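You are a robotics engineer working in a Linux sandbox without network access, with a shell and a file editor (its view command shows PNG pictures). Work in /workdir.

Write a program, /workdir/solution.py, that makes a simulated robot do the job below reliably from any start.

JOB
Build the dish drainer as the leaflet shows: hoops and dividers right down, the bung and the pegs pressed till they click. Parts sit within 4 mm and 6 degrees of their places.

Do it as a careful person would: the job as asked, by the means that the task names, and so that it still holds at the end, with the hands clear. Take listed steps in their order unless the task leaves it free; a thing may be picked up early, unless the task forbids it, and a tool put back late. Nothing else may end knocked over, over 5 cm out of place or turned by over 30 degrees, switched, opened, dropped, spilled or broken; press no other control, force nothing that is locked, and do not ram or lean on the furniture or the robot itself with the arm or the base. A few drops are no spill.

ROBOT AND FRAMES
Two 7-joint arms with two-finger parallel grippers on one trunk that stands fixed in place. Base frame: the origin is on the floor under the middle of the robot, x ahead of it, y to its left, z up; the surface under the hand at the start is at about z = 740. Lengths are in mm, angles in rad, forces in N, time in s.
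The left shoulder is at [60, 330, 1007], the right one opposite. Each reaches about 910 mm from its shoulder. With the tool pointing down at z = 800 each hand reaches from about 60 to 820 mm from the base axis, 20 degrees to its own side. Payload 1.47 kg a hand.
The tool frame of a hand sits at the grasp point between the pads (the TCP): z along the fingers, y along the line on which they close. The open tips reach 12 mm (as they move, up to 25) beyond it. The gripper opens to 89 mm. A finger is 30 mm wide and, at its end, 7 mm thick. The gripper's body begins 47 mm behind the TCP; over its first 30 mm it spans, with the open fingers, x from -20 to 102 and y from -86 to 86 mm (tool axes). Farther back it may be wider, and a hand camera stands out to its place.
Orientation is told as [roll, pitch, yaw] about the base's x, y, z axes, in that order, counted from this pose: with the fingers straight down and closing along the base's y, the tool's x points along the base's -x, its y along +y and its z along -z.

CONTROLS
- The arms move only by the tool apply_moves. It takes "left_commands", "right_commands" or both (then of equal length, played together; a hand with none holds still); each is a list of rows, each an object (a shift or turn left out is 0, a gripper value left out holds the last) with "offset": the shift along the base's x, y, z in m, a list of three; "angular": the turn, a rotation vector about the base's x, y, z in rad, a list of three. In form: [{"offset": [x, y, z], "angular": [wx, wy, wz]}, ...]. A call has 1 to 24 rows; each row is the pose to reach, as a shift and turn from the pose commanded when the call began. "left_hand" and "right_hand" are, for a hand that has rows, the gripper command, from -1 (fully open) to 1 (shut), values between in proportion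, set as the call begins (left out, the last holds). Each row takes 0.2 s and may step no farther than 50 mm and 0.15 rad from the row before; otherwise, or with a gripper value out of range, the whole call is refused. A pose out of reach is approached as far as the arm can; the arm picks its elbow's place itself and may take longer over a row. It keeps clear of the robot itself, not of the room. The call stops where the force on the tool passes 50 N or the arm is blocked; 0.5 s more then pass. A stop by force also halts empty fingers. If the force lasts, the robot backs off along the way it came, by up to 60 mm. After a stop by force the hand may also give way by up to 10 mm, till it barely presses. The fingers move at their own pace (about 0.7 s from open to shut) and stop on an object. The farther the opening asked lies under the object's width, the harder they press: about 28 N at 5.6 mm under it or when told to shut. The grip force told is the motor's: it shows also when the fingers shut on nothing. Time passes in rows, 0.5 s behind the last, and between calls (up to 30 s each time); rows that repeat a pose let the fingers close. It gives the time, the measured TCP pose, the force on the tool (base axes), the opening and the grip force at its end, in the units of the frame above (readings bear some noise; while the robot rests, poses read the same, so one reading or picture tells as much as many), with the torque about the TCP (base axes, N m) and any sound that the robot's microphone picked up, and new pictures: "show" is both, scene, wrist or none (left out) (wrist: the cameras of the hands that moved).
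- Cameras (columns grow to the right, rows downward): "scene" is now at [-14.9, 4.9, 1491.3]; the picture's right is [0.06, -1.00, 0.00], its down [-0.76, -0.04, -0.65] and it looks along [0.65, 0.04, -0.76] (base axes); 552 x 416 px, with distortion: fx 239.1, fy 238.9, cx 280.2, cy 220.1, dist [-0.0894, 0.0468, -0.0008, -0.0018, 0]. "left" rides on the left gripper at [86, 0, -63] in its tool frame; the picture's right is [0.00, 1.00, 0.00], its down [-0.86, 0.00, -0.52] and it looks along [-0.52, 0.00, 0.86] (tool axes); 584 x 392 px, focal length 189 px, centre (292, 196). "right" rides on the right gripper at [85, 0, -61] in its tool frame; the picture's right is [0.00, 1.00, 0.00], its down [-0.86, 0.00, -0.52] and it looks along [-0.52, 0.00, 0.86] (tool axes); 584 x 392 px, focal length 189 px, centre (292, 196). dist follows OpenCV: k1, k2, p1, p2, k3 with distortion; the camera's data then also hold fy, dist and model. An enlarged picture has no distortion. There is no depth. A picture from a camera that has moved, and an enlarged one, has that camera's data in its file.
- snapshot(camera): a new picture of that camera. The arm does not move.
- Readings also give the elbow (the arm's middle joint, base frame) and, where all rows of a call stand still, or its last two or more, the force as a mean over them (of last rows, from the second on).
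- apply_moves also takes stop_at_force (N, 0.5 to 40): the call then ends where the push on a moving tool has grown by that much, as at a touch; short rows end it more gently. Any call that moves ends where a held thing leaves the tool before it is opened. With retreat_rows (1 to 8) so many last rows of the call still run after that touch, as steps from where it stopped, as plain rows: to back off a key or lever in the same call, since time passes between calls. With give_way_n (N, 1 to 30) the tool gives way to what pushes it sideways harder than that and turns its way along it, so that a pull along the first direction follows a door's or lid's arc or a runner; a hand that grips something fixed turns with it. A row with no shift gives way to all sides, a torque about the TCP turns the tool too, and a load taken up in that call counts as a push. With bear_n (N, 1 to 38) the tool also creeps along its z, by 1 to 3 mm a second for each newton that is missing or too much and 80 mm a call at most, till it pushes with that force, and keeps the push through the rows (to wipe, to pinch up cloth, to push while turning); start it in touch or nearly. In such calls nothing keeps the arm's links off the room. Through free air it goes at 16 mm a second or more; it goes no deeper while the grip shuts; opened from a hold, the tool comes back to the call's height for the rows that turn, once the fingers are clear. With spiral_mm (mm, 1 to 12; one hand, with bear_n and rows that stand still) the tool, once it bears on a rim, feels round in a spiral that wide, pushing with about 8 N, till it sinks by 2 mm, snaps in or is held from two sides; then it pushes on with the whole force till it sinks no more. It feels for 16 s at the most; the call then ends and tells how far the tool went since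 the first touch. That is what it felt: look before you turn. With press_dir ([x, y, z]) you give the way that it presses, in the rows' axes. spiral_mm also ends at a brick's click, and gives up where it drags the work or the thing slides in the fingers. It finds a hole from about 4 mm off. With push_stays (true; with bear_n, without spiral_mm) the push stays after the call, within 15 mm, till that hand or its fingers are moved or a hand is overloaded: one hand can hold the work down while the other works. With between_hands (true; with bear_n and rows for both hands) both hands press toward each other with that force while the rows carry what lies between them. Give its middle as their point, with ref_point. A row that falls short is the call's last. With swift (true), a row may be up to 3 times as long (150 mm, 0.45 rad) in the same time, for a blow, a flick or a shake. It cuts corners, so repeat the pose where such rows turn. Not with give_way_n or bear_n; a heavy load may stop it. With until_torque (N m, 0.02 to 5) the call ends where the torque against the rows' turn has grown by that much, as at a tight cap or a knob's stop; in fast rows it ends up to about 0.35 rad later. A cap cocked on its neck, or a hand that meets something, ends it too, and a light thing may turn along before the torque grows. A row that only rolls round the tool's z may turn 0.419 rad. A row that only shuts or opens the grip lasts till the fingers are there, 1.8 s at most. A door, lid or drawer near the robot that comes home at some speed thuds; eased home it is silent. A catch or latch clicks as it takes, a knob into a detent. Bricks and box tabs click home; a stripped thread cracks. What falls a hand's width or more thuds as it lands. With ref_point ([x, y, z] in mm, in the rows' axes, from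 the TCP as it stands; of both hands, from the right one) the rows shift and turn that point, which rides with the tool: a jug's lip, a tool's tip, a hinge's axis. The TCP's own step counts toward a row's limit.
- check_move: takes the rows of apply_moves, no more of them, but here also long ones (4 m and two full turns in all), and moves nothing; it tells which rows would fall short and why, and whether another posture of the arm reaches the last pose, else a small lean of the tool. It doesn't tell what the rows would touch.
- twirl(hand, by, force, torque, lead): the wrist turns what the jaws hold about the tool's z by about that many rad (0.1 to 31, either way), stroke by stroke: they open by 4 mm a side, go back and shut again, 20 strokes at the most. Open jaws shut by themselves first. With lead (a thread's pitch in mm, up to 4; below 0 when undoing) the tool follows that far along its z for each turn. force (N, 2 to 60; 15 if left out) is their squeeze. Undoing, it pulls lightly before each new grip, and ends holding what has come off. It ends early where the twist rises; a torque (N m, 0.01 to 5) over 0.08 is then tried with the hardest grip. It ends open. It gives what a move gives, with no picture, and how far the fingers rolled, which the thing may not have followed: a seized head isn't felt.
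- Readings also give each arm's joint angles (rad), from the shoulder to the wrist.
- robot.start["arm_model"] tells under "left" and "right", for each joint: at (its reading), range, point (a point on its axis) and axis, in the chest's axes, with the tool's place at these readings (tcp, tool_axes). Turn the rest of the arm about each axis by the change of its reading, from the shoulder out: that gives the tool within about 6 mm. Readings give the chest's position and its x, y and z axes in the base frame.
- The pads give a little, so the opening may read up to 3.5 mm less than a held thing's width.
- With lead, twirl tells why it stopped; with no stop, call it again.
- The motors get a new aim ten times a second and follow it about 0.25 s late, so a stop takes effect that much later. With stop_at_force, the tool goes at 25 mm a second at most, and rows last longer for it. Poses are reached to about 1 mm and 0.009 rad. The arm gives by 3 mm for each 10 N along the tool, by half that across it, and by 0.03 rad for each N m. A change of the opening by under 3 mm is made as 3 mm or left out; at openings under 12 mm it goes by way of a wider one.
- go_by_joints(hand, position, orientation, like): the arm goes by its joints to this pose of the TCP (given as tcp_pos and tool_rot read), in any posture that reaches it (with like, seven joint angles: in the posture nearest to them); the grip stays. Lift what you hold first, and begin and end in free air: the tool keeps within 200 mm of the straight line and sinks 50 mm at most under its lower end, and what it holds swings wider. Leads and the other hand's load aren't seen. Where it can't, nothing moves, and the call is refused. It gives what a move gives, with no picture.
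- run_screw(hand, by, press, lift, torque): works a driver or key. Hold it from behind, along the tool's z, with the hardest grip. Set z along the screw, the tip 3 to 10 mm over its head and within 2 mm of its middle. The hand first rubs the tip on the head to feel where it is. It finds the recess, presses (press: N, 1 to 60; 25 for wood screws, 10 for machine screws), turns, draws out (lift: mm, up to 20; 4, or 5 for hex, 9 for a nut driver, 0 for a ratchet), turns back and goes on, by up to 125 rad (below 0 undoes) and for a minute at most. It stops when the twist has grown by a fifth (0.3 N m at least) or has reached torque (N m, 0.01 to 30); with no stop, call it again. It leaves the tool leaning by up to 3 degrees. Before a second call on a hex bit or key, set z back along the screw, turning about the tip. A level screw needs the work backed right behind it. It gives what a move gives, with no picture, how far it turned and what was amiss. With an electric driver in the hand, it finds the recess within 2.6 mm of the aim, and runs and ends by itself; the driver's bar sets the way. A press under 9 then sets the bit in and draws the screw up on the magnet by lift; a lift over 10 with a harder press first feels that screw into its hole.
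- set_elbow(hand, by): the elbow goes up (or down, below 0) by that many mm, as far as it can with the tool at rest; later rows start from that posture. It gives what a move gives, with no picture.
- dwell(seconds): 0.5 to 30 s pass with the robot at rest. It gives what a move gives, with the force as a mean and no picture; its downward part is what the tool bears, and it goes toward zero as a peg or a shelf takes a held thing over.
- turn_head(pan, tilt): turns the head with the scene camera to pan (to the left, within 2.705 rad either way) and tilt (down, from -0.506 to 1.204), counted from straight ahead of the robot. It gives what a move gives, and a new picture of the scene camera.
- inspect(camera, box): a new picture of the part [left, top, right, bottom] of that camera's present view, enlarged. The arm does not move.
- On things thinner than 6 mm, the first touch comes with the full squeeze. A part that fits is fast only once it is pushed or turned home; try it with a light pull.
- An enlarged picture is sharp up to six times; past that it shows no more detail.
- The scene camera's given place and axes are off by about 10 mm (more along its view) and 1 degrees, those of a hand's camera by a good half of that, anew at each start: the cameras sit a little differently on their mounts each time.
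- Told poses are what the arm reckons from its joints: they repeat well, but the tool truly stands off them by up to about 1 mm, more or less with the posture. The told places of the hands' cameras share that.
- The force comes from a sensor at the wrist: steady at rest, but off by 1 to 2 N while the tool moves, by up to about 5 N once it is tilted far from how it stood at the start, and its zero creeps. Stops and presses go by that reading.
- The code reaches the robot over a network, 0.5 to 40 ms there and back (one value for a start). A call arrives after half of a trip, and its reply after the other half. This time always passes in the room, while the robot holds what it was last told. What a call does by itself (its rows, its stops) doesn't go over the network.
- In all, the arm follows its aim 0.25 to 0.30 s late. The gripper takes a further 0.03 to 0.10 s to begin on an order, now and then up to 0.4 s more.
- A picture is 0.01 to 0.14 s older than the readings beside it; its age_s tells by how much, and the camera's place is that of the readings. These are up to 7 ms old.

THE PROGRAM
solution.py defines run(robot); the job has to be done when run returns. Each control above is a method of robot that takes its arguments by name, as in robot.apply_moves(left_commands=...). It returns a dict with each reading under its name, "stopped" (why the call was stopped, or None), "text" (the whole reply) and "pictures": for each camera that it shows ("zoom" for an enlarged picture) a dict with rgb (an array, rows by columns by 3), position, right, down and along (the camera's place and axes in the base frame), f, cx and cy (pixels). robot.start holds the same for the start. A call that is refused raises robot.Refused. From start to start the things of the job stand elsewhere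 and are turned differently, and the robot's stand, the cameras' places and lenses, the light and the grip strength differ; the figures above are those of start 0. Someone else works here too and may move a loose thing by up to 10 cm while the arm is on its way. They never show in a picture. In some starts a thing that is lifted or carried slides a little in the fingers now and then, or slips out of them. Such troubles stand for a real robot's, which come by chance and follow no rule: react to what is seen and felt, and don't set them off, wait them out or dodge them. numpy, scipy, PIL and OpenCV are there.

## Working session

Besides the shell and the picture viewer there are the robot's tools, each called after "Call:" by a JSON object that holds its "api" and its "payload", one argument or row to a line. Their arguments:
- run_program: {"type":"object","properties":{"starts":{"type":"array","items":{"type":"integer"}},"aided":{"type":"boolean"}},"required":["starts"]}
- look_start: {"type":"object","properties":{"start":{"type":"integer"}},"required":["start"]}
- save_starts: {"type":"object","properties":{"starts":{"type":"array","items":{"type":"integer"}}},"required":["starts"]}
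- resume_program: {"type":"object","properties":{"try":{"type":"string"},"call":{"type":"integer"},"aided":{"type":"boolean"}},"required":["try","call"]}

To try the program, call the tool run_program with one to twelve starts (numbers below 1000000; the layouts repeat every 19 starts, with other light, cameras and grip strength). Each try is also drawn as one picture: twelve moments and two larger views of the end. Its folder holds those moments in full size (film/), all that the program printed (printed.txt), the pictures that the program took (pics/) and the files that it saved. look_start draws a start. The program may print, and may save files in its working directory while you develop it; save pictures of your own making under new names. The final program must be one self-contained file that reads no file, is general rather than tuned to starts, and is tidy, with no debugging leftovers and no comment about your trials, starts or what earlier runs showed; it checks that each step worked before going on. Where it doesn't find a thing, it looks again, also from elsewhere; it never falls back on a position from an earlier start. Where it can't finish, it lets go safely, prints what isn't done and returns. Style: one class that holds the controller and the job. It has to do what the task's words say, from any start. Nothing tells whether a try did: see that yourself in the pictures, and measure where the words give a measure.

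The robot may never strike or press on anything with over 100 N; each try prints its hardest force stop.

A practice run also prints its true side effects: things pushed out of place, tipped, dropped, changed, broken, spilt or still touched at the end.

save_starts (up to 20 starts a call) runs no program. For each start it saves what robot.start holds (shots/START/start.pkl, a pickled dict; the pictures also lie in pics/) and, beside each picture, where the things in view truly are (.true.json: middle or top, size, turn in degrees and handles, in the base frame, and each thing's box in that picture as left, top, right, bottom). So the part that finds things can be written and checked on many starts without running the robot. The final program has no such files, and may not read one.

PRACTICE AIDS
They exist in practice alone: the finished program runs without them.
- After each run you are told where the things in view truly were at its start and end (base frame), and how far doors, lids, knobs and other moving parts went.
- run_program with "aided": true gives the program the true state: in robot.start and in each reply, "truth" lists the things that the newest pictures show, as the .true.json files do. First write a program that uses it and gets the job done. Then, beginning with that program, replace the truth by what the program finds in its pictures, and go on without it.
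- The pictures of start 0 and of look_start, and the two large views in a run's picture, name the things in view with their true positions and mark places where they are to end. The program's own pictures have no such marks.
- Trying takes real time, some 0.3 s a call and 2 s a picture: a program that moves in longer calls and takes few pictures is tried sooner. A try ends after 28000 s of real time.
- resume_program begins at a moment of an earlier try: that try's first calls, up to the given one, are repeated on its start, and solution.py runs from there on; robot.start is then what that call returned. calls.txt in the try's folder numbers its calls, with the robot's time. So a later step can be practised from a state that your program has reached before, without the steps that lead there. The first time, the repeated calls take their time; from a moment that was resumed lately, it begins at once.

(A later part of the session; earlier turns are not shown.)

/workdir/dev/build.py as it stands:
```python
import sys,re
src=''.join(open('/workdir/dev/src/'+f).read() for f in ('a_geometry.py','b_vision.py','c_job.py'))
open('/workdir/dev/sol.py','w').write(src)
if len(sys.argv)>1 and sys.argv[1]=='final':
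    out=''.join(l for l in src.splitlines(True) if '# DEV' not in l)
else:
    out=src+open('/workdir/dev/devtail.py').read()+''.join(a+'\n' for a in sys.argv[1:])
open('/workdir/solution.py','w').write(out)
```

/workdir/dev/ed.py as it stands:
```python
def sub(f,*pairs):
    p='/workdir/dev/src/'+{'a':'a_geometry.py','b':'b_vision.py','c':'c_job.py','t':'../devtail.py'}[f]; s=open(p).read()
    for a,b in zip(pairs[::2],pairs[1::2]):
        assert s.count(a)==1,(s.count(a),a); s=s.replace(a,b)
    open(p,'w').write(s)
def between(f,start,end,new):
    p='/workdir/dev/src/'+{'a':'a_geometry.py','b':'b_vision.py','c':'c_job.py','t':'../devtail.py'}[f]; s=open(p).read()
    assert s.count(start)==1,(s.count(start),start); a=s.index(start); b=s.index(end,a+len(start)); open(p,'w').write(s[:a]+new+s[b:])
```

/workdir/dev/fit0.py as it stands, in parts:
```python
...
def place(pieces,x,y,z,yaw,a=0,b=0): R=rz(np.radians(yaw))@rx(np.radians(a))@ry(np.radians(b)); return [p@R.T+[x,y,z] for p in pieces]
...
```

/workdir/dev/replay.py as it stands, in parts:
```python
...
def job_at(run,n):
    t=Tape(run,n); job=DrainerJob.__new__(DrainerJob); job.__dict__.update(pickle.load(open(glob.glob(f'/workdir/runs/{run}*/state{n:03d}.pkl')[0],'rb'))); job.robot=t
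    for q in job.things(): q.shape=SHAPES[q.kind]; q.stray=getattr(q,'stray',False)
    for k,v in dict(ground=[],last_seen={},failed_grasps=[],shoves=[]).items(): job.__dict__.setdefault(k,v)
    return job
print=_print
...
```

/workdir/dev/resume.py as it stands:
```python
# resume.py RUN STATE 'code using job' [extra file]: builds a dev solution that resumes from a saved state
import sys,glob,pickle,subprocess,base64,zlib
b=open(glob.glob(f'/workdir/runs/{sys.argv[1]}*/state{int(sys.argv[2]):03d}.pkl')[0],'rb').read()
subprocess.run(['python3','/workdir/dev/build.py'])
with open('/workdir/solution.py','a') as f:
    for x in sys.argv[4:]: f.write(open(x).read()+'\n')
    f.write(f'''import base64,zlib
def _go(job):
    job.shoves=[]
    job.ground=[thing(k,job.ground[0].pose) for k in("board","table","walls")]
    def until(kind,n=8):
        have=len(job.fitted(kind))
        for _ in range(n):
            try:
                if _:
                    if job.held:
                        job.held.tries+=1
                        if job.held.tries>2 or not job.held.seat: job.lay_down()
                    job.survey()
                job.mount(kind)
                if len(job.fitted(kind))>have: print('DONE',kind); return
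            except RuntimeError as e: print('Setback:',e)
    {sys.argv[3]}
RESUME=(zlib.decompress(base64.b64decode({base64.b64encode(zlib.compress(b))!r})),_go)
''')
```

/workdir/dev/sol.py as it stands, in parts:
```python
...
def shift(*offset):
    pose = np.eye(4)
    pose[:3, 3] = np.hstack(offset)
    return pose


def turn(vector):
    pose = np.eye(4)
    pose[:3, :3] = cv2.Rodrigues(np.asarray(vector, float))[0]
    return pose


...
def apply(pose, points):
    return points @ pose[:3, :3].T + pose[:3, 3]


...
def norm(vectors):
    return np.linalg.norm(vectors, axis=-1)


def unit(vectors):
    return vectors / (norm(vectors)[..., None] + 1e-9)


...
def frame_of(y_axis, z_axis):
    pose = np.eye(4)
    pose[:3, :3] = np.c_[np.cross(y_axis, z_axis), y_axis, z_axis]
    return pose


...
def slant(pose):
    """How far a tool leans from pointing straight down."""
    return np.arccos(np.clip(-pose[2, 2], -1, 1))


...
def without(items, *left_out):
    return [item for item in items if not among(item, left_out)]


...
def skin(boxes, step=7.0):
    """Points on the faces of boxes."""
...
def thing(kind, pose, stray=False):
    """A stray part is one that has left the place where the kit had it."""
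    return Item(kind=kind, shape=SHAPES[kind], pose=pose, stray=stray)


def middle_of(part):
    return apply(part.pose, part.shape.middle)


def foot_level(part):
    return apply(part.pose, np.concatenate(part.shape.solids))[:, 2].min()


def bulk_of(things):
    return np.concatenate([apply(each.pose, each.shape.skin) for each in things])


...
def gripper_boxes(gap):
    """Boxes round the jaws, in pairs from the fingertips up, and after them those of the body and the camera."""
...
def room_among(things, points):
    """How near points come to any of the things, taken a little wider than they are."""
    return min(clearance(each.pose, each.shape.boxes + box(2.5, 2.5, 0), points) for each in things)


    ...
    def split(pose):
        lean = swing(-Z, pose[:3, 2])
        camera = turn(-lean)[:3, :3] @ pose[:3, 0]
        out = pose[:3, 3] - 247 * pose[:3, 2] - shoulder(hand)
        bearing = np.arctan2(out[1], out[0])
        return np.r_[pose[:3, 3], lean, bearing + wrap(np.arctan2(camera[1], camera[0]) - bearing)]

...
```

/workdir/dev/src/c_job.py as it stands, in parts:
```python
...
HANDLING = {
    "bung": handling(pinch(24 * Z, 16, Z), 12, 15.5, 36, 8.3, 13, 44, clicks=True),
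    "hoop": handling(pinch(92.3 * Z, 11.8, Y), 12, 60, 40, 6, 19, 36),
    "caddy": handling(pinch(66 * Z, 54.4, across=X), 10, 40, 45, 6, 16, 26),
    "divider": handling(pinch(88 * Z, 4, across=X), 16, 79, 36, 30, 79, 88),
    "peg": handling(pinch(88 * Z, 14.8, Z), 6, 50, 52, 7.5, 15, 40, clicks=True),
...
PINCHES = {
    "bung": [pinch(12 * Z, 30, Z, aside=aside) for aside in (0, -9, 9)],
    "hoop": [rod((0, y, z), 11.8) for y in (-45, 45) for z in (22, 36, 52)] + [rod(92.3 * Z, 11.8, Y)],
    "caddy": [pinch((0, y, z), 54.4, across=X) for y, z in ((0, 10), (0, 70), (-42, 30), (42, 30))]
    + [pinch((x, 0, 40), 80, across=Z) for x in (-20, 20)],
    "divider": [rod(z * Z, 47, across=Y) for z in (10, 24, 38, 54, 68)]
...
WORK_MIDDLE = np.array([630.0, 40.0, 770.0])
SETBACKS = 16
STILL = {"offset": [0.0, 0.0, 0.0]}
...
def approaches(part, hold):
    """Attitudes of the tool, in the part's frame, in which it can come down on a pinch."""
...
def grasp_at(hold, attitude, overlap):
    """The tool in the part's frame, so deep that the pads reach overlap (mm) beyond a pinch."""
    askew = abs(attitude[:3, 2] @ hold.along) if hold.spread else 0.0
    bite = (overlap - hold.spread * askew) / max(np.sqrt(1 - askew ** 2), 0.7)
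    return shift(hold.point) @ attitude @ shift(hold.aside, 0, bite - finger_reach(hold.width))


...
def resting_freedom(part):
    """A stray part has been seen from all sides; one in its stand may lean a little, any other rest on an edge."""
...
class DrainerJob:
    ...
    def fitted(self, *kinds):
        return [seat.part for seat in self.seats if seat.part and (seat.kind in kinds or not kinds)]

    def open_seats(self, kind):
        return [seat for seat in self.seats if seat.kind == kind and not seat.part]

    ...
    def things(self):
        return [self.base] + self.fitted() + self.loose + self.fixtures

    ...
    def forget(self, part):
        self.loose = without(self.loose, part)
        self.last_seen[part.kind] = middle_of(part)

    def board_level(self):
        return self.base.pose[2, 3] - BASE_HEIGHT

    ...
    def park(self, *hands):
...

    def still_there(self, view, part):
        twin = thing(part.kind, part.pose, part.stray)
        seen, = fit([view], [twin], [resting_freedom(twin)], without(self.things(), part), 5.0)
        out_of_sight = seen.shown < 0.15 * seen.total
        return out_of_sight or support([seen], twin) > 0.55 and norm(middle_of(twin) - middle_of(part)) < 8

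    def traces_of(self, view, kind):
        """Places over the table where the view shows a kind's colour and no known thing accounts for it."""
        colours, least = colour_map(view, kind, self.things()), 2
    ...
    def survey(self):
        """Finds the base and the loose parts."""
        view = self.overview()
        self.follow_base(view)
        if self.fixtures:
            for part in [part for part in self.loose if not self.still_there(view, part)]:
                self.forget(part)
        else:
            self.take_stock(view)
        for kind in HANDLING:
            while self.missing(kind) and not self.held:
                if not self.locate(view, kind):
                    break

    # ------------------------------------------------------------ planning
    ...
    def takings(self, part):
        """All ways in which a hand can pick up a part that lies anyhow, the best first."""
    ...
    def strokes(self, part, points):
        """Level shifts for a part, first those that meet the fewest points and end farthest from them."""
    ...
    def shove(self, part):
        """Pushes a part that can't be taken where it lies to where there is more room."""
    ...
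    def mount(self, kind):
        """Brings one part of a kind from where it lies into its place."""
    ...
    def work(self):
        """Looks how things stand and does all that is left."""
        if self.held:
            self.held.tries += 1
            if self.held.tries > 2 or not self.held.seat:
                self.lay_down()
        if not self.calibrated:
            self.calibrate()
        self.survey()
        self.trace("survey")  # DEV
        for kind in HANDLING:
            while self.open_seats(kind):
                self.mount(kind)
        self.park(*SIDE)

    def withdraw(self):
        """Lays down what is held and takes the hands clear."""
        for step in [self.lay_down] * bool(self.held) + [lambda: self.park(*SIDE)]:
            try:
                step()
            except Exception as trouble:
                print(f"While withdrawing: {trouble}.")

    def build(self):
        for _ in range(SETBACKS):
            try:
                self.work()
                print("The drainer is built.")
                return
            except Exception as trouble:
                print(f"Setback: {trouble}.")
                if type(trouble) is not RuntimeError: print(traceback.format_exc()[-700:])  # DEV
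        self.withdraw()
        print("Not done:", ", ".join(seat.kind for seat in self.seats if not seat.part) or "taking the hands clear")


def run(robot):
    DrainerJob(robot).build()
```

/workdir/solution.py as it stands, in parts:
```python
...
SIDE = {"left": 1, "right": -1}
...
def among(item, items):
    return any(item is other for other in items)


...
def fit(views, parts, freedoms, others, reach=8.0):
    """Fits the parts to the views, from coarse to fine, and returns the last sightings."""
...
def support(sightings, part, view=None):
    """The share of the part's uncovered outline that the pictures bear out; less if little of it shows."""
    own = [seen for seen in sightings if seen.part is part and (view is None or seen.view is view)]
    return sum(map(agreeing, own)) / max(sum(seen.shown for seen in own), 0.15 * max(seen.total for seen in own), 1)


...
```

```bash
cd /workdir/dev; cat > t_why.py <<'E'
exec(open('/workdir/dev/replay.py').read().split("if __name__")[0])
j=job_at(sys.argv[1],int(sys.argv[2]))
part=thing('divider',np.eye(4),True)
up=unit(np.array([.15,.99,0])); part.pose=frame_of(np.cross(up,Z),up); part.pose[:3,3]=np.array([645.6,237.4,753.7])-48*up
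j.loose=[p for p in j.loose if p.kind!='divider']+[part]
print([ (f.kind,f.pose[:3,3].round()) for f in j.fixtures if f.kind=='holder'])
near=[e for e in j.things() if norm(middle_of(e)-middle_of(part))<420]
around=without(near,part)+j.ground
for hold in PINCHES['divider'][:5]:
  for spare in (13,7):
    gap=hold.width+spare
    fingers=np.r_[skin(gripper_boxes(gap)[:4],5.0),skin(gripper_boxes(hold.width)[:2],5.0)]
    att=approaches(part,hold)[0]
    pose=shift(1.5*Z)@part.pose@grasp_at(hold,att,2.0)
    print(hold.point,spare,[(e.kind,round(room_among([e],apply(pose,fingers)),1)) for e in around if room_among([e],apply(pose,fingers))<3])
print(len(j.takings(part)))
E
python3 t_why.py 039_start83 63
```

```text
[('holder', array([610., 304., 751.])), ('holder', array([606., 224., 751.]))]
[ 0.  0. 10.] 13 [('holder', np.float64(0.0)), ('board', np.float64(1.8))]
[ 0.  0. 10.] 7 [('holder', np.float64(0.0)), ('board', np.float64(1.8))]
[ 0.  0. 24.] 13 [('holder', np.float64(0.0)), ('board', np.float64(1.8))]
[ 0.  0. 24.] 7 [('holder', np.float64(0.0)), ('board', np.float64(1.8))]
[ 0.  0. 38.] 13 [('holder', np.float64(0.0)), ('board', np.float64(1.8))]
[ 0.  0. 38.] 7 [('holder', np.float64(0.0)), ('board', np.float64(1.8))]
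[ 0.  0. 54.] 13 [('holder', np.float64(0.0)), ('board', np.float64(1.8))]
[ 0.  0. 54.] 7 [('holder', np.float64(0.0)), ('board', np.float64(1.8))]
[ 0.  0. 68.] 13 [('holder', np.float64(0.0)), ('holder', np.float64(0.0)), ('board', np.float64(1.8))]
[ 0.  0. 68.] 7 [('holder', np.float64(0.0)), ('holder', np.float64(0.0)), ('board', np.float64(1.8))]
0
```

View /workdir/runs/039_start83/v051_stray.jpg

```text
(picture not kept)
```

```bash
cd /workdir/dev; python3 - <<'E'
from ed import sub
sub('c','''        options = [length * apply(turn(Z * k * np.pi / 12), inward) for k in range(24) for length in (20, 50, 110)]
''','''        ways = [apply(turn(Z * k * np.pi / 18), inward) for k in range(36)]
        options = [way * length for way, length in product(ways, (20, 50, 110, 170))]
''')
sub('c','- 20 * in_vain','- 40 * in_vain')
E
python3 build.py; cat >> t_why.py <<'E'
j.shoves=[]
j.fingers=j.approach=j.move=lambda *a:None
j.feel=lambda h,p,*a:print('feel',h,p[:3,3],np.degrees(slant(p)).round())
pts=bulk_of(without(j.things(),part)); pts=pts[pts[:,2]>foot_level(part)+3]
print(middle_of(part),[s[:2].round().tolist() for s in j.strokes(part,pts)[:14]])
t0=time.time(); j.shove(part); print(time.time()-t0)
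E
python3 t_why.py 039_start83 63 | tail -7
```

```text
0
[645.6 237.4 753.7] [[13.0, 169.0], [12.0, -16.0], [14.0, -14.0], [14.0, 14.0], [9.0, -18.0], [16.0, 12.0], [16.0, -11.0], [11.0, 16.0], [18.0, 9.0], [5.0, -19.0], [18.0, -8.0], [13.0, 48.0], [19.0, 5.0], [19.0, -5.0]]
feel left [640.3 170.5 770.5] 0.0
63 t745 touched miss [ 13.4 169.5   0. ] [0. 0. 0.] p [ 220.2  385.1 1109.9] F [-0.1  0.1  0.4] gap 0.0 g 22.7 
feel left [ 234.4  564.5 1109.9] 0.0
63 t745 shoved p [ 220.2  385.1 1109.9] F [-0.1  0.1  0.4] gap 0.0 g 22.7 
5.883612155914307
```

```bash
cd /workdir/dev; python3 resume.py 033_start83 391 'until("divider",6);until("divider",6)'; echo ok
```

```text
ok
```

Call:
{"api": "resume_program", "payload": {
  "try": "033_start83",
  "call": 391,
  "aided": true
}}

```text
start 83: the program ran to its end; ended at 841 s after 113 calls; force stops 0; side effects: none; picture: runs/040_start83/film.png
truly, at the start (base frame, mm): drainer base middle [673.0, -9.0, 769.0], turned -92.0 degrees; plate hoop middle [760.0, 192.0, 802.0], turned -92.0 degrees; plate hoop middle [762.0, 235.0, 802.0], turned -92.0 degrees; plate hoop middle [763.0, 278.0, 802.0], turned -92.0 degrees; plate hoop middle [765.0, 321.0, 802.0], turned -92.0 degrees; plate hoop middle [767.0, 364.0, 802.0], turned -92.0 degrees; flatware caddy middle [676.0, -274.0, 792.0], turned 97.0 degrees; caddy divider middle [606.0, 223.0, 800.0], turned -92.0 degrees; caddy divider middle [609.0, 303.0, 800.0], turned -92.0 degrees; glass peg middle [575.0, -206.0, 803.0], turned -92.0 degrees; glass peg middle [573.0, -264.0, 803.0], turned -92.0 degrees; glass peg middle [571.0, -322.0, 803.0], turned -92.0 degrees; glass peg middle [569.0, -380.0, 803.0], turned -92.0 degrees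; drain bung middle [741.0, -344.0, 767.0], turned -79.0 degrees
truly, at the end (base frame, mm): drainer base middle [673.0, -9.0, 769.0], turned -92.0 degrees; plate hoop middle [713.0, -29.0, 808.0], turned 88.0 degrees; plate hoop middle [715.0, 5.0, 808.0], turned -92.0 degrees; plate hoop middle [716.0, 39.0, 808.0], turned -92.0 degrees; plate hoop middle [717.0, 73.0, 808.0], turned -92.0 degrees; plate hoop middle [719.0, 107.0, 808.0], turned -92.0 degrees; flatware caddy middle [710.0, -111.0, 814.0], turned 88.0 degrees; caddy divider middle [693.0, -110.0, 826.0], turned 88.0 degrees; caddy divider middle [727.0, -111.0, 826.0], turned -92.0 degrees; glass peg middle [575.0, -206.0, 803.0], turned -92.0 degrees; glass peg middle [573.0, -264.0, 803.0], turned -92.0 degrees; glass peg middle [571.0, -322.0, 803.0], turned -92.0 degrees; glass peg middle [569.0, -380.0, 803.0], turned -92.0 degrees; drain bung middle [598.0, -129.0, 779.0], turned 97.0 degrees; beige kit board middle [683.0, -10.0, 758.0], turned -92.0 degrees; dish drainer leaflet middle [995.0, -35.0, 873.0], turned -89.0 degrees
DONE divider
Setback: no hand could take a divider as it lay
Setback: no hand could take a divider as it lay
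DONE divider
calls 113 real 253 cpu 24
```

```bash
cd /workdir; cat dev/src/b_vision.py
```

```text
# ---------------------------------------------------------------- pictures

def project(view, points):
    local = apply(inverse(view.pose), points)
    return view.f * local[..., :2] / np.maximum(local[..., 2:], 1.0) + view.centre


def depths(view, points):
    return (points - view.pose[:3, 3]) @ view.pose[:3, 2]


def onto_level(view, pixels, height):
    """Where the rays through pixels meet a level plane."""
    rays = np.c_[(pixels - view.centre) / view.f, np.ones(len(pixels))] @ view.pose[:3, :3].T
    return view.pose[:3, 3] + rays * ((height - view.pose[2, 3]) / np.minimum(rays[:, 2:], -1e-3))


def sample(image, pixels):
    pixels = (pixels - 0.5).astype(np.float32)
    return cv2.remap(image, pixels[..., 0], pixels[..., 1], cv2.INTER_LINEAR, borderMode=cv2.BORDER_REPLICATE)


def in_picture(view, pixels):
    return ((pixels > 3) & (pixels < np.array(view.image.shape[1::-1]) - 3)).all(-1)


def stitch(pictures):
    """Joins enlarged pictures of one camera, given from left to right, into one."""
    f = min(picture["f"] for picture in pictures)
    centres = np.array([(picture["cx"], picture["cy"]) for picture in pictures])
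    scales = np.array([[f / picture["f"]] for picture in pictures])
    lows = -centres * scales
    highs = lows + scales * [picture["rgb"].shape[1::-1] for picture in pictures]
    centre = -np.array([lows[0, 0], lows[:, 1].max()])
    size = int(highs[-1, 0] + centre[0]), int(highs[:, 1].min() + centre[1])
    rgb = np.zeros((size[1], size[0], 3), np.uint8)
    for picture, low, (scale,) in zip(pictures, lows + centre, scales):
        placing = np.c_[scale * np.eye(2), low + (scale - 1) / 2]
        left = max(int(low[0]), 0)
        rgb[:, left:] = cv2.warpAffine(picture["rgb"], placing, size, borderMode=cv2.BORDER_REPLICATE)[:, left:]
    return dict(pictures[0], rgb=rgb, f=f, cx=centre[0], cy=centre[1])


def white_of(rgb):
    """The colour of the bright surfaces in a picture."""
    pixels = cv2.blur(rgb, (3, 3))[::3, ::3].reshape(-1, 3).astype(float)
    brightness = pixels.mean(1)
    low, high = np.percentile(brightness, (85, 97))
    return np.median(pixels[(brightness >= low) & (brightness <= high)], 0)


def likeness(colour, rgb, lenient=False):
    """From 0 to 1, how much white-balanced pixels look like a part of that colour; if lenient, even a pale one.

    Ratios of the channels hold in the shade, their differences under glare.
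    """
    red, green, blue = np.moveaxis(rgb, -1, 0)

    def ratio(a, b):
        return np.log((a + 0.02) / (b + 0.02))

    if colour == "teal":
        return ramp(ratio(np.minimum(green, blue), red), 0.05, 0.45)
    if colour == "orange":
        shaded = ramp(ratio(red, green), 0.1 if lenient else 0.4, 0.62)
        return np.maximum(shaded, ramp(red - 2 * green + blue, 0.08, 0.2))
    if colour == "yellow":
        shaded = ramp(ratio(green, blue), 0.35 if lenient else 0.5, 0.9)
        return np.maximum(shaded, ramp(green - blue, 0.17, 0.3)) * ramp(ratio(green, red), -0.6, -0.45)
    return ramp(-rgb.mean(-1), -0.62, -0.42) * ramp(-abs(ratio(red, blue) + 0.08), -0.42, -0.28)


def outline(view, solids, spacing):
    """Points on the common outline of convex solids, and the outward normals there in the picture."""
    points, normals, sides = [], [], []
    for solid in solids:
        pixels = project(view, solid)
        order = cv2.convexHull(pixels.astype(np.float32), returnPoints=False)[:, 0]
        following = np.roll(order, -1)
        edges = pixels[following] - pixels[order]
        outward = unit(edges[:, ::-1] * (1, -1))
        lengths = np.r_[0, np.cumsum(norm(edges))]
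        along = np.linspace(0, lengths[-1], int(lengths[-1] / spacing) + 4, endpoint=False) + 1e-6
        edge = np.clip(np.searchsorted(lengths, along + lengths[-1] / len(along) / 2) - 1, 0, len(order) - 1)
        share = (along + lengths[-1] / len(along) / 2 - lengths[edge]) / (np.diff(lengths)[edge] + 1e-9)
        points.append(solid[order[edge]] + share[:, None] * (solid[following[edge]] - solid[order[edge]]))
        normals.append(outward[edge])
        sides.append(np.c_[outward, -dot(outward, pixels[order])])
    points, normals = np.concatenate(points), np.concatenate(normals)
    beyond = np.c_[project(view, points) + 0.3 * normals, np.ones(len(points))] @ np.concatenate(sides).T
    firsts = np.cumsum([0] + [len(each) for each in sides[:-1]])
    bare = (np.maximum.reduceat(beyond, firsts, axis=1) > 0).all(1)
    return points[bare], normals[bare]


def hidden(view, points, colour, others):
    """Which points are covered by other things, or lie in front of one of their own colour."""
    covered = np.zeros(len(points), bool)
    for other in others + view.robot:
        into = inverse(other.pose)
        eye = apply(into, view.pose[:3, 3])
        rays = (apply(into, points) - eye)[:, None] + 1e-9
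        margin = 0.0 if other.kind == "base" else 0.8
        low = (other.shape.boxes[:, 0] - margin - eye) / rays
        high = (other.shape.boxes[:, 1] + margin - eye) / rays
        enter, leave = np.minimum(low, high).max(-1), np.maximum(low, high).min(-1)
        same_colour = other.shape.colour == colour and other.kind != "base"
        covered |= ((enter < leave) & (enter > 0) & (enter < (np.inf if same_colour else 0.998))).any(1)
    return covered


def sight(view, part, others, reach):
    """Looks for the part's edges within reach (mm) of where its pose puts them."""
    colour = part.shape.colour
    pixels_per_mm = view.f / norm(middle_of(part) - view.pose[:3, 3])
    spacing = max(2.5, 2.0 * pixels_per_mm)
    seen = Item(view=view, part=part, total=1, shown=0,
                local=np.zeros((0, 3)), normals=np.zeros((0, 2)), edges=np.zeros((0, 2)))
    solids = [apply(part.pose, solid) for solid in part.shape.solids]
    solids = [solid for solid in solids if depths(view, solid).min() > 20]
    if not solids:
        return seen
    points, normals = outline(view, solids, spacing)
    if part.shape.marks and apply(inverse(part.pose), view.pose[:3, 3])[2] > part.shape.height + 10:
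        # The edge of an opening counts only where it can't be mistaken for the outline.
        inner, inward = outline(view, [apply(part.pose, mark) for mark in part.shape.marks], spacing)
        apart = norm(project(view, inner)[:, None] - project(view, points)).min(1) > 7 * pixels_per_mm
        points, normals = np.r_[points, inner[apart]], np.r_[normals, inward[apart]]
    pixels = project(view, points)
    shown = in_picture(view, pixels) & ~hidden(view, points, colour, without(others, part))
    seen.total, seen.shown = len(points), int(shown.sum())
    if not seen.shown:
        return seen
    points, normals, pixels = points[shown], normals[shown], pixels[shown]
    span = max(1.5, reach * pixels_per_mm)
    steps = np.arange(-int(2 * span) - 7, int(2 * span) + 8) / 2
    spots = pixels[:, None] + normals[:, None] * steps[:, None]
    strips = sample(view.image, spots)
    inner, outer = strips[:, :-6], strips[:, 6:]
    if colour == "dark":
        contrast = np.log((outer.mean(-1) + 0.1) / (inner.mean(-1) + 0.1)) / 0.6 * (inner.mean(-1) < 0.75)
    else:
        contrast = likeness(colour, inner, True) - likeness(colour, outer, True)
    if part.kind in ("bung", "caddy"):
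        # A step with a further one behind it is only a rim, and the caddy's wall may be lighter than a shadow.
        behind = sample(view.image, spots[:, 6:] + normals[:, None] * 3.0 * pixels_per_mm)
        outermost = contrast * ramp((outer - behind).mean(-1), -0.3, -0.12)
        contrast = np.maximum(outermost, -0.7 * contrast * (part.kind == "caddy"))
    slope = norm(strips[:, 4:-2] - strips[:, 2:-4]) ** 2
    steps = steps[3:-3]
    merit = (contrast > 0.3) * np.minimum(contrast, 1) * slope ** 0.25 * np.exp(-(steps / span) ** 2)
    best = merit[:, 4:-4].argmax(1) + 4
    rows = np.arange(len(best))
    around = best[:, None] + np.arange(-3, 4)
    weights = slope[rows[:, None], around] + 1e-9
    offsets = dot(weights, steps[around]) / weights.sum(1)
    found = merit[rows, best] > 0
    seen.local = apply(inverse(part.pose), points[found])
    seen.normals, seen.edges = normals[found], (pixels + normals * offsets[:, None])[found]
    return seen


def misfit(seen):
    """Per edge: its distance from the outline (mm), that distance's noise and gradient, and the outline point."""
    points = apply(seen.part.pose, seen.local)
    local = apply(inverse(seen.view.pose), points)
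    mm_per_pixel = local[:, 2] / seen.view.f
    error = dot(project(seen.view, points) - seen.edges, seen.normals) * mm_per_pixel
    gradient = np.c_[seen.normals, -dot(seen.normals, local[:, :2]) / local[:, 2]] @ seen.view.pose[:3, :3].T
    return error, np.hypot(0.15, 0.3 * mm_per_pixel), gradient, points


def agreeing(seen):
    """How many edges lie on the outline."""
    error, noise = misfit(seen)[:2]
    return int((abs(error) < 0.3 + 2.5 * noise).sum())


def freedom(members, frame, sigma):
    """Lets things or views move together in a frame (None: each in its own), held back by sigma (mm, rad)."""
    return Item(members=members, frame=frame, sigma=np.array(sigma, float), moved=np.zeros(6))


def adjust(sightings, freedoms, slack):
    """Moves what is free so that the outlines meet the edges; errors beyond slack (mm) count less."""
    hold = np.concatenate([each.sigma for each in freedoms]) ** -2.0
    for _ in range(3):
        matrix = np.diag(hold)
        pull = -hold * np.concatenate([each.moved for each in freedoms])
        for seen in sightings:
            error, noise, gradient, points = misfit(seen)
            levers = np.zeros((len(error), len(freedoms), 6))
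            for (k, free), (member, sign) in product(enumerate(freedoms), ((seen.part, 1), (seen.view, -1))):
                if among(member, free.members):
                    frame = member.pose if free.frame is None else free.frame
                    along = gradient @ frame[:3, :3]
                    levers[:, k] = sign * np.c_[along, np.cross(apply(inverse(frame), points), along)]
            levers = levers.reshape(len(error), len(hold))
            weight = 1 / (4 * noise ** 2) / (1 + (error / (slack + noise)) ** 2)
            # Blur makes a whole outline look a little too wide or too narrow; that share is left out.
            swell = np.clip(weight @ error / (weight.sum() + 16), -noise, noise)
            matrix += levers.T @ (levers * weight[:, None])
            pull -= levers.T @ ((error - swell) * weight)
        for free, step in zip(freedoms, np.linalg.solve(matrix, pull).reshape(-1, 6)):
            free.moved += step
            motion = shift(step[:3]) @ turn(step[3:])
            for member in free.members:
                frame = member.pose if free.frame is None else free.frame
                member.pose = frame @ motion @ inverse(frame) @ member.pose


def fit(views, parts, freedoms, others, reach=8.0):
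    """Fits the parts to the views, from coarse to fine, and returns the last sightings."""
    while True:
        sightings = [sight(view, part, parts + without(others, *parts), reach) for view in views for part in parts]
        adjust(sightings, freedoms, reach / 5)
        if reach < 1.0:
            return sightings
        reach *= 0.62


def best_fit(views, parts, freedoms, others, nudges, reach=6.0):
    """Fits anew from each nudge of the first part, and keeps the best fit; the first nudge is preferred."""
    members = [member for free in freedoms for member in free.members]
    start, trials = [member.pose for member in members], []
    for nudge in nudges:
        for member, pose in zip(members, start):
            member.pose = nudge @ pose if member is parts[0] else pose
        for free in freedoms:
            free.moved = np.zeros(6)
        sightings = fit(views, parts, freedoms, others, reach)
        own = [seen for seen in sightings if seen.part is parts[0]]
        merit = sum(agreeing(seen) - 0.6 * seen.shown for seen in own) + 4 * (not trials)
        trials.append((merit, sightings, [member.pose for member in members]))
    _, sightings, poses = max(trials, key=lambda trial: trial[0])
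    for member, pose in zip(members, poses):
        member.pose = pose
    return sightings


def support(sightings, part, view=None):
    """The share of the part's uncovered outline that the pictures bear out; less if little of it shows."""
    own = [seen for seen in sightings if seen.part is part and (view is None or seen.view is view)]
    return sum(map(agreeing, own)) / max(sum(seen.shown for seen in own), 0.15 * max(seen.total for seen in own), 1)


def colour_map(view, kind, known):
    """How much each pixel looks like that kind of thing; one half where a look-alike or the robot is known to be."""
    colour = SHAPES[kind].colour
    if kind == "base":
        grey = view.image.mean(-1) + 0.1
        size = int(30 * view.f / (view.pose[2, 3] - TABLE_LEVEL)) | 1
        result = ramp(cv2.morphologyEx(grey, cv2.MORPH_CLOSE, np.ones((size, size))) / grey, 1.15, 1.5)
    else:
        result = likeness(colour, view.image)
    if kind == "bung":
        # It is darker than any shadow, which can't be said of the caddy's walls.
        result = result * ramp(-view.image.mean(-1), -0.46, -0.34)
    result = np.ascontiguousarray(result, np.float32)
    for other in [each for each in known if each.shape.colour == colour or each.kind == "leaflet"] + view.robot:
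        for solid in other.shape.solids or [corners(bounds) for bounds in other.shape.boxes]:
            points = apply(other.pose, solid)
            if depths(view, points).min() > 10:
                hull = cv2.convexHull(project(view, points).astype(np.int32))
                cv2.fillConvexPoly(result, hull, 0.5)
                cv2.polylines(result, [hull], True, 0.5, int(np.clip(4 * view.f / depths(view, points).mean(), 3, 15)))
    return result


def patches(view, colours, level, least):
    """Where the patches of a colour map that are wider than least (mm) would lie on a level, the largest first."""
    scale = view.f / (view.pose[2, 3] - level)
    solid = cv2.medianBlur((colours > 0.55).astype(np.uint8), 5)
    solid = cv2.morphologyEx(solid, cv2.MORPH_OPEN, np.ones((int(least * scale) + 1,) * 2))
    _, _, stats, centres = cv2.connectedComponentsWithStats(solid)
    areas = stats[1:, cv2.CC_STAT_AREA] / scale ** 2
    return onto_level(view, centres[1:], level)[np.argsort(-areas)[:(areas > 16 * least).sum()]]


def likely_poses(views, maps, form, centre, count=6):
    """Unlike poses near centre at which a shape lies on its colour in all views, found by trial and refinement."""
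    chance = np.random.default_rng(0)
    pairs = np.concatenate([chance.choice(solid, (int(np.ptp(solid, axis=0).max() * 2), 2)) for solid in form.solids])
    pairs = chance.choice(pairs, 60)
    core = pairs[:, 0] + chance.uniform(0, 1, (60, 1)) * (pairs[:, 1] - pairs[:, 0]) - form.middle
    distances = []
    for view, colours in zip(views, maps):
        shown, possible = (cv2.distanceTransform((colours < level).astype(np.uint8), cv2.DIST_L2, 3)
                           * norm(centre - view.pose[:3, 3]) / view.f for level in (0.6, 0.4))
        distances.append(np.sqrt(1 + np.minimum(shown, possible + 1.5 + shown / 20)).astype(np.float32))

    def costs_of(places, turns):
        points = places[:, None] + core @ Rotation.from_rotvec(turns).as_matrix().transpose(0, 2, 1)
        costs = np.maximum(TABLE_LEVEL - points[..., 2].min(1), 0) / 10
        for view, distance in zip(views, distances):
            pixels = project(view, points)
            offsets = (pixels - pixels.mean(1)[:, None]) * depths(view, places)[:, None, None] / view.f
            # Seen edge on, a shape would fit anywhere on its colour; the more it covers, the better.
            cover = abs(np.linalg.det(offsets.transpose(0, 2, 1) @ offsets / len(core))) ** 0.125
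            costs += sample(distance, pixels).mean(1) - 0.1 * cover
        return costs

    places = centre + chance.uniform(-1, 1, (2500, 3)) * (60, 60, 30)
    turns = Rotation.random(2500, chance).as_rotvec()
    costs = costs_of(places, turns)
    for step in np.geomspace(16, 0.4, 110):
        new_places = places + chance.normal(0, step, places.shape)
        nudges = Rotation.from_rotvec(chance.normal(0, step / norm(core).max(), turns.shape))
        new_turns = (nudges * Rotation.from_rotvec(turns)).as_rotvec()
        new_costs = costs_of(new_places, new_turns)
        better = new_costs < costs
        places[better], turns[better], costs[better] = new_places[better], new_turns[better], new_costs[better]
        kept = np.argsort(costs)[:int(0.97 * len(costs))]
        places, turns, costs = places[kept], turns[kept], costs[kept]
    poses = []
    for place, vector in zip(places, turns):
        pose = shift(place) @ turn(vector) @ shift(-form.middle)
        axes = [2] if form.round else [0, 2]
        if not any(norm(apply(other, form.middle) - place) < 6 and abs(dot(other.T, pose.T)[axes]).min() > 0.97
                   for other in poses):
            poses.append(pose)
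    return poses[:count]


def search(view, maps, group, attitudes, centre, span, step=2.0):
    """Slides the outline of a group of things, in each attitude, over a level square round centre.

    The group's poses count from its middle. Returns the best score and pose for each attitude.
    """
    traces = []
    for attitude in attitudes:
        marks = []
        for each in group:
            pose = shift(centre) @ attitude @ each.pose
            points, normals = outline(view, [apply(pose, solid) for solid in each.shape.solids], 2 * step * view.f
                                      / norm(centre - view.pose[:3, 3]))
            scale = view.f / norm(points - view.pose[:3, 3])[:, None]
            pair = [onto_level(view, project(view, points) + mm * scale * normals, centre[2]) for mm in (-2.0, 3.5)]
            marks.append([np.rint((side - centre)[:, :2] / step).astype(int) for side in pair])
        traces.append(marks)
    slide = int(span / step)
    extent = min(max(abs(side).max() for marks in traces for pair in marks for side in pair), 250)
    line = np.arange(-extent - slide, extent + slide + 1) * step
    pixels = project(view, centre + line[:, None, None] * X + line[None, :, None] * Y)
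    windows = {}
    for kind, image in maps.items():
        patch = np.where(in_picture(view, pixels), sample(image, pixels), 0.5).astype(np.float32)
        patch = cv2.GaussianBlur(patch, (0, 0), 0.7)
        windows[kind] = np.lib.stride_tricks.sliding_window_view(patch, (2 * slide + 1,) * 2)
    results = []
    for attitude, marks in zip(attitudes, traces):
        scores = 0
        for each, pair in zip(group, marks):
            inside, outside = (windows[each.kind][tuple(np.clip(side + extent, 0, 2 * extent).T)].sum(0)
                               for side in pair)
            scores = scores + (inside - outside) / sum(len(pair[0]) for pair in marks)
        peaks = (scores == cv2.dilate(scores, np.ones((11, 11)))) & (scores > max(0.15, 0.5 * scores.max()))
        results += [(scores[i, j], shift(centre + np.array([i - slide, j - slide, 0]) * step) @ attitude)
                    for i, j in np.argwhere(peaks)]
    return sorted(results, key=lambda result: -result[0])
```

```bash
cd /workdir/dev; cp -r src src_v040; python3 - <<'E'
from ed import sub
sub('c','''        self.loose = without(self.loose, part)
        self.last_seen[part.kind] = middle_of(part)
''','''        self.loose = without(self.loose, part)
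        self.last_seen[part.kind] = middle_of(part)
        for seat in self.seats:
            seat.part = None if seat.part is part else seat.part
''')
sub('c','''    def still_there(self, view, part):
        twin = thing(part.kind, part.pose, part.stray)
        seen, = fit([view], [twin], [resting_freedom(twin)], without(self.things(), part), 5.0)
        out_of_sight = seen.shown < 0.15 * seen.total
        return out_of_sight or support([seen], twin) > 0.55 and norm(middle_of(twin) - middle_of(part)) < 8
''','''    def still_there(self, view, part):
        twin = thing(part.kind, part.pose, part.stray)
        seen, = fit([view], [twin], [resting_freedom(twin)], without(self.things(), part), 5.0)
        out_of_sight = seen.shown < 0.15 * seen.total
        least = 0.3 if among(part, self.fitted()) else 0.55
        if least < 0.5: print("  cand fitted", part.kind, seen.shown, seen.total, round(support([seen], twin), 2), round(norm(middle_of(twin) - middle_of(part)), 1))  # DEV
        return out_of_sight or support([seen], twin) > least and norm(middle_of(twin) - middle_of(part)) < 8
''')
sub('c','''        """Finds the base and the loose parts."""''','''        """Finds the base and the loose parts, and sees whether the fitted ones have stayed in place."""''')
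sub('c','''for part in [part for part in self.loose if not self.still_there(view, part)]:''','''for part in [part for part in self.loose + self.fitted() if not self.still_there(view, part)]:''')
sub('c','''        """Looks how things stand and does all that is left."""''','''        """Looks how things stand and does all that is left. True if nothing was."""''')
sub('c','''        for kind in HANDLING:
            while self.open_seats(kind):
                self.mount(kind)
        self.park(*SIDE)
''','''        left = [kind for kind in HANDLING if self.open_seats(kind)]
        for kind in left:
            while self.open_seats(kind):
                self.mount(kind)
        return not left
''')
s=open('src/c_job.py').read()
a=s.index('    def build(self):'); b=s.index('def run(robot)')
s=s[:a]+'''    def build(self):
        """Works round after round, till a look finds all parts in place or too many rounds bring no progress."""
        most_fitted, idle_rounds = 0, 0
        while idle_rounds < PATIENCE:
            try:
                if self.work():
                    print("The drainer is built.")
                    return
            except Exception as trouble:
                print(f"Setback: {trouble}.")
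                if type(trouble) is not RuntimeError: print(traceback.format_exc()[-700:])  # DEV
            idle_rounds = 0 if len(self.fitted()) > most_fitted else idle_rounds + 1
            most_fitted = max(most_fitted, len(self.fitted()))
        self.withdraw()
        print("Not done:", ", ".join(seat.kind for seat in self.seats if not seat.part) or "the final check")


'''+s[b:]
s=s.replace('SETBACKS = 16','PATIENCE = 14')
open('src/c_job.py','w').write(s)
E
python3 build.py; python3 -c "import ast;ast.parse(open('/workdir/solution.py').read())"; cat scan.py
```

```text
# scan.py PREFIX...: thin margins in the traces
import sys,glob,re
import numpy as np
for pre in sys.argv[1:]:
  for f in sorted(glob.glob(f'/workdir/runs/{pre}*/trace.txt')):
    out=[]; aims=0; Fmax=0; kind=None; clicks=[]; lastF=0
    for l in open(f):
        p=l.split()
        if l.startswith('Setback'): out.append(l.strip()[:70]); continue
        if len(p)<3 or not p[0].isdigit(): continue
        if p[2]=='plan':
            aims=0; kind=p[3]
            if '<lambda>' in l or 'lay_down' in l: out.append(f'{p[0]} {"handover" if "lambda" in l else "laydown"} {kind}'); aims=-1
        if p[2] in('look','aim','check'):
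            m=re.findall(r'(\w):(\w+) (\d+)/(\d+)',l); k=m[0][1]; own=[(int(a),int(b)) for c,kk,a,b in m if kk==k]
            r=sum(a for a,b in own)/max(1,sum(b for a,b in own))
            if p[2]=='look': r=min(r,own[0][0]/max(1,own[0][1]))
            if r<0.7: out.append(f'{p[0]} {p[2]} {k} {own}')
            if p[2]=='aim':
                aims+=1
                if aims>1: out.append(f'{p[0]} re-aim {k}')
            if p[2]=='check':
                v=[np.array(x.split(),float) for x in re.findall(r'\[([^\]]*)\]',l)]
                if abs(v[0]).max()>2.2 or abs(v[1]).max()>2.5: out.append(f'{p[0]} check {k} {v[0]} {v[1]}')
        if p[2]=='press' and 'miss' in l:
            F=float(re.search(r'F \[([^\]]*)\]',l).group(1).split()[2]); Fmax=max(Fmax,F)
            if 'snap' in l: clicks.append(round(max(F,lastF)))
            lastF=F
            if 'gap 0.0' in l and (not out or 'thumb' not in out[-1]): out.append(f'{p[0]} thumb {kind}')
    print(f.split('/')[-2],'Fmax',Fmax,'clicks',clicks); [print('    ',o) for o in out]
```

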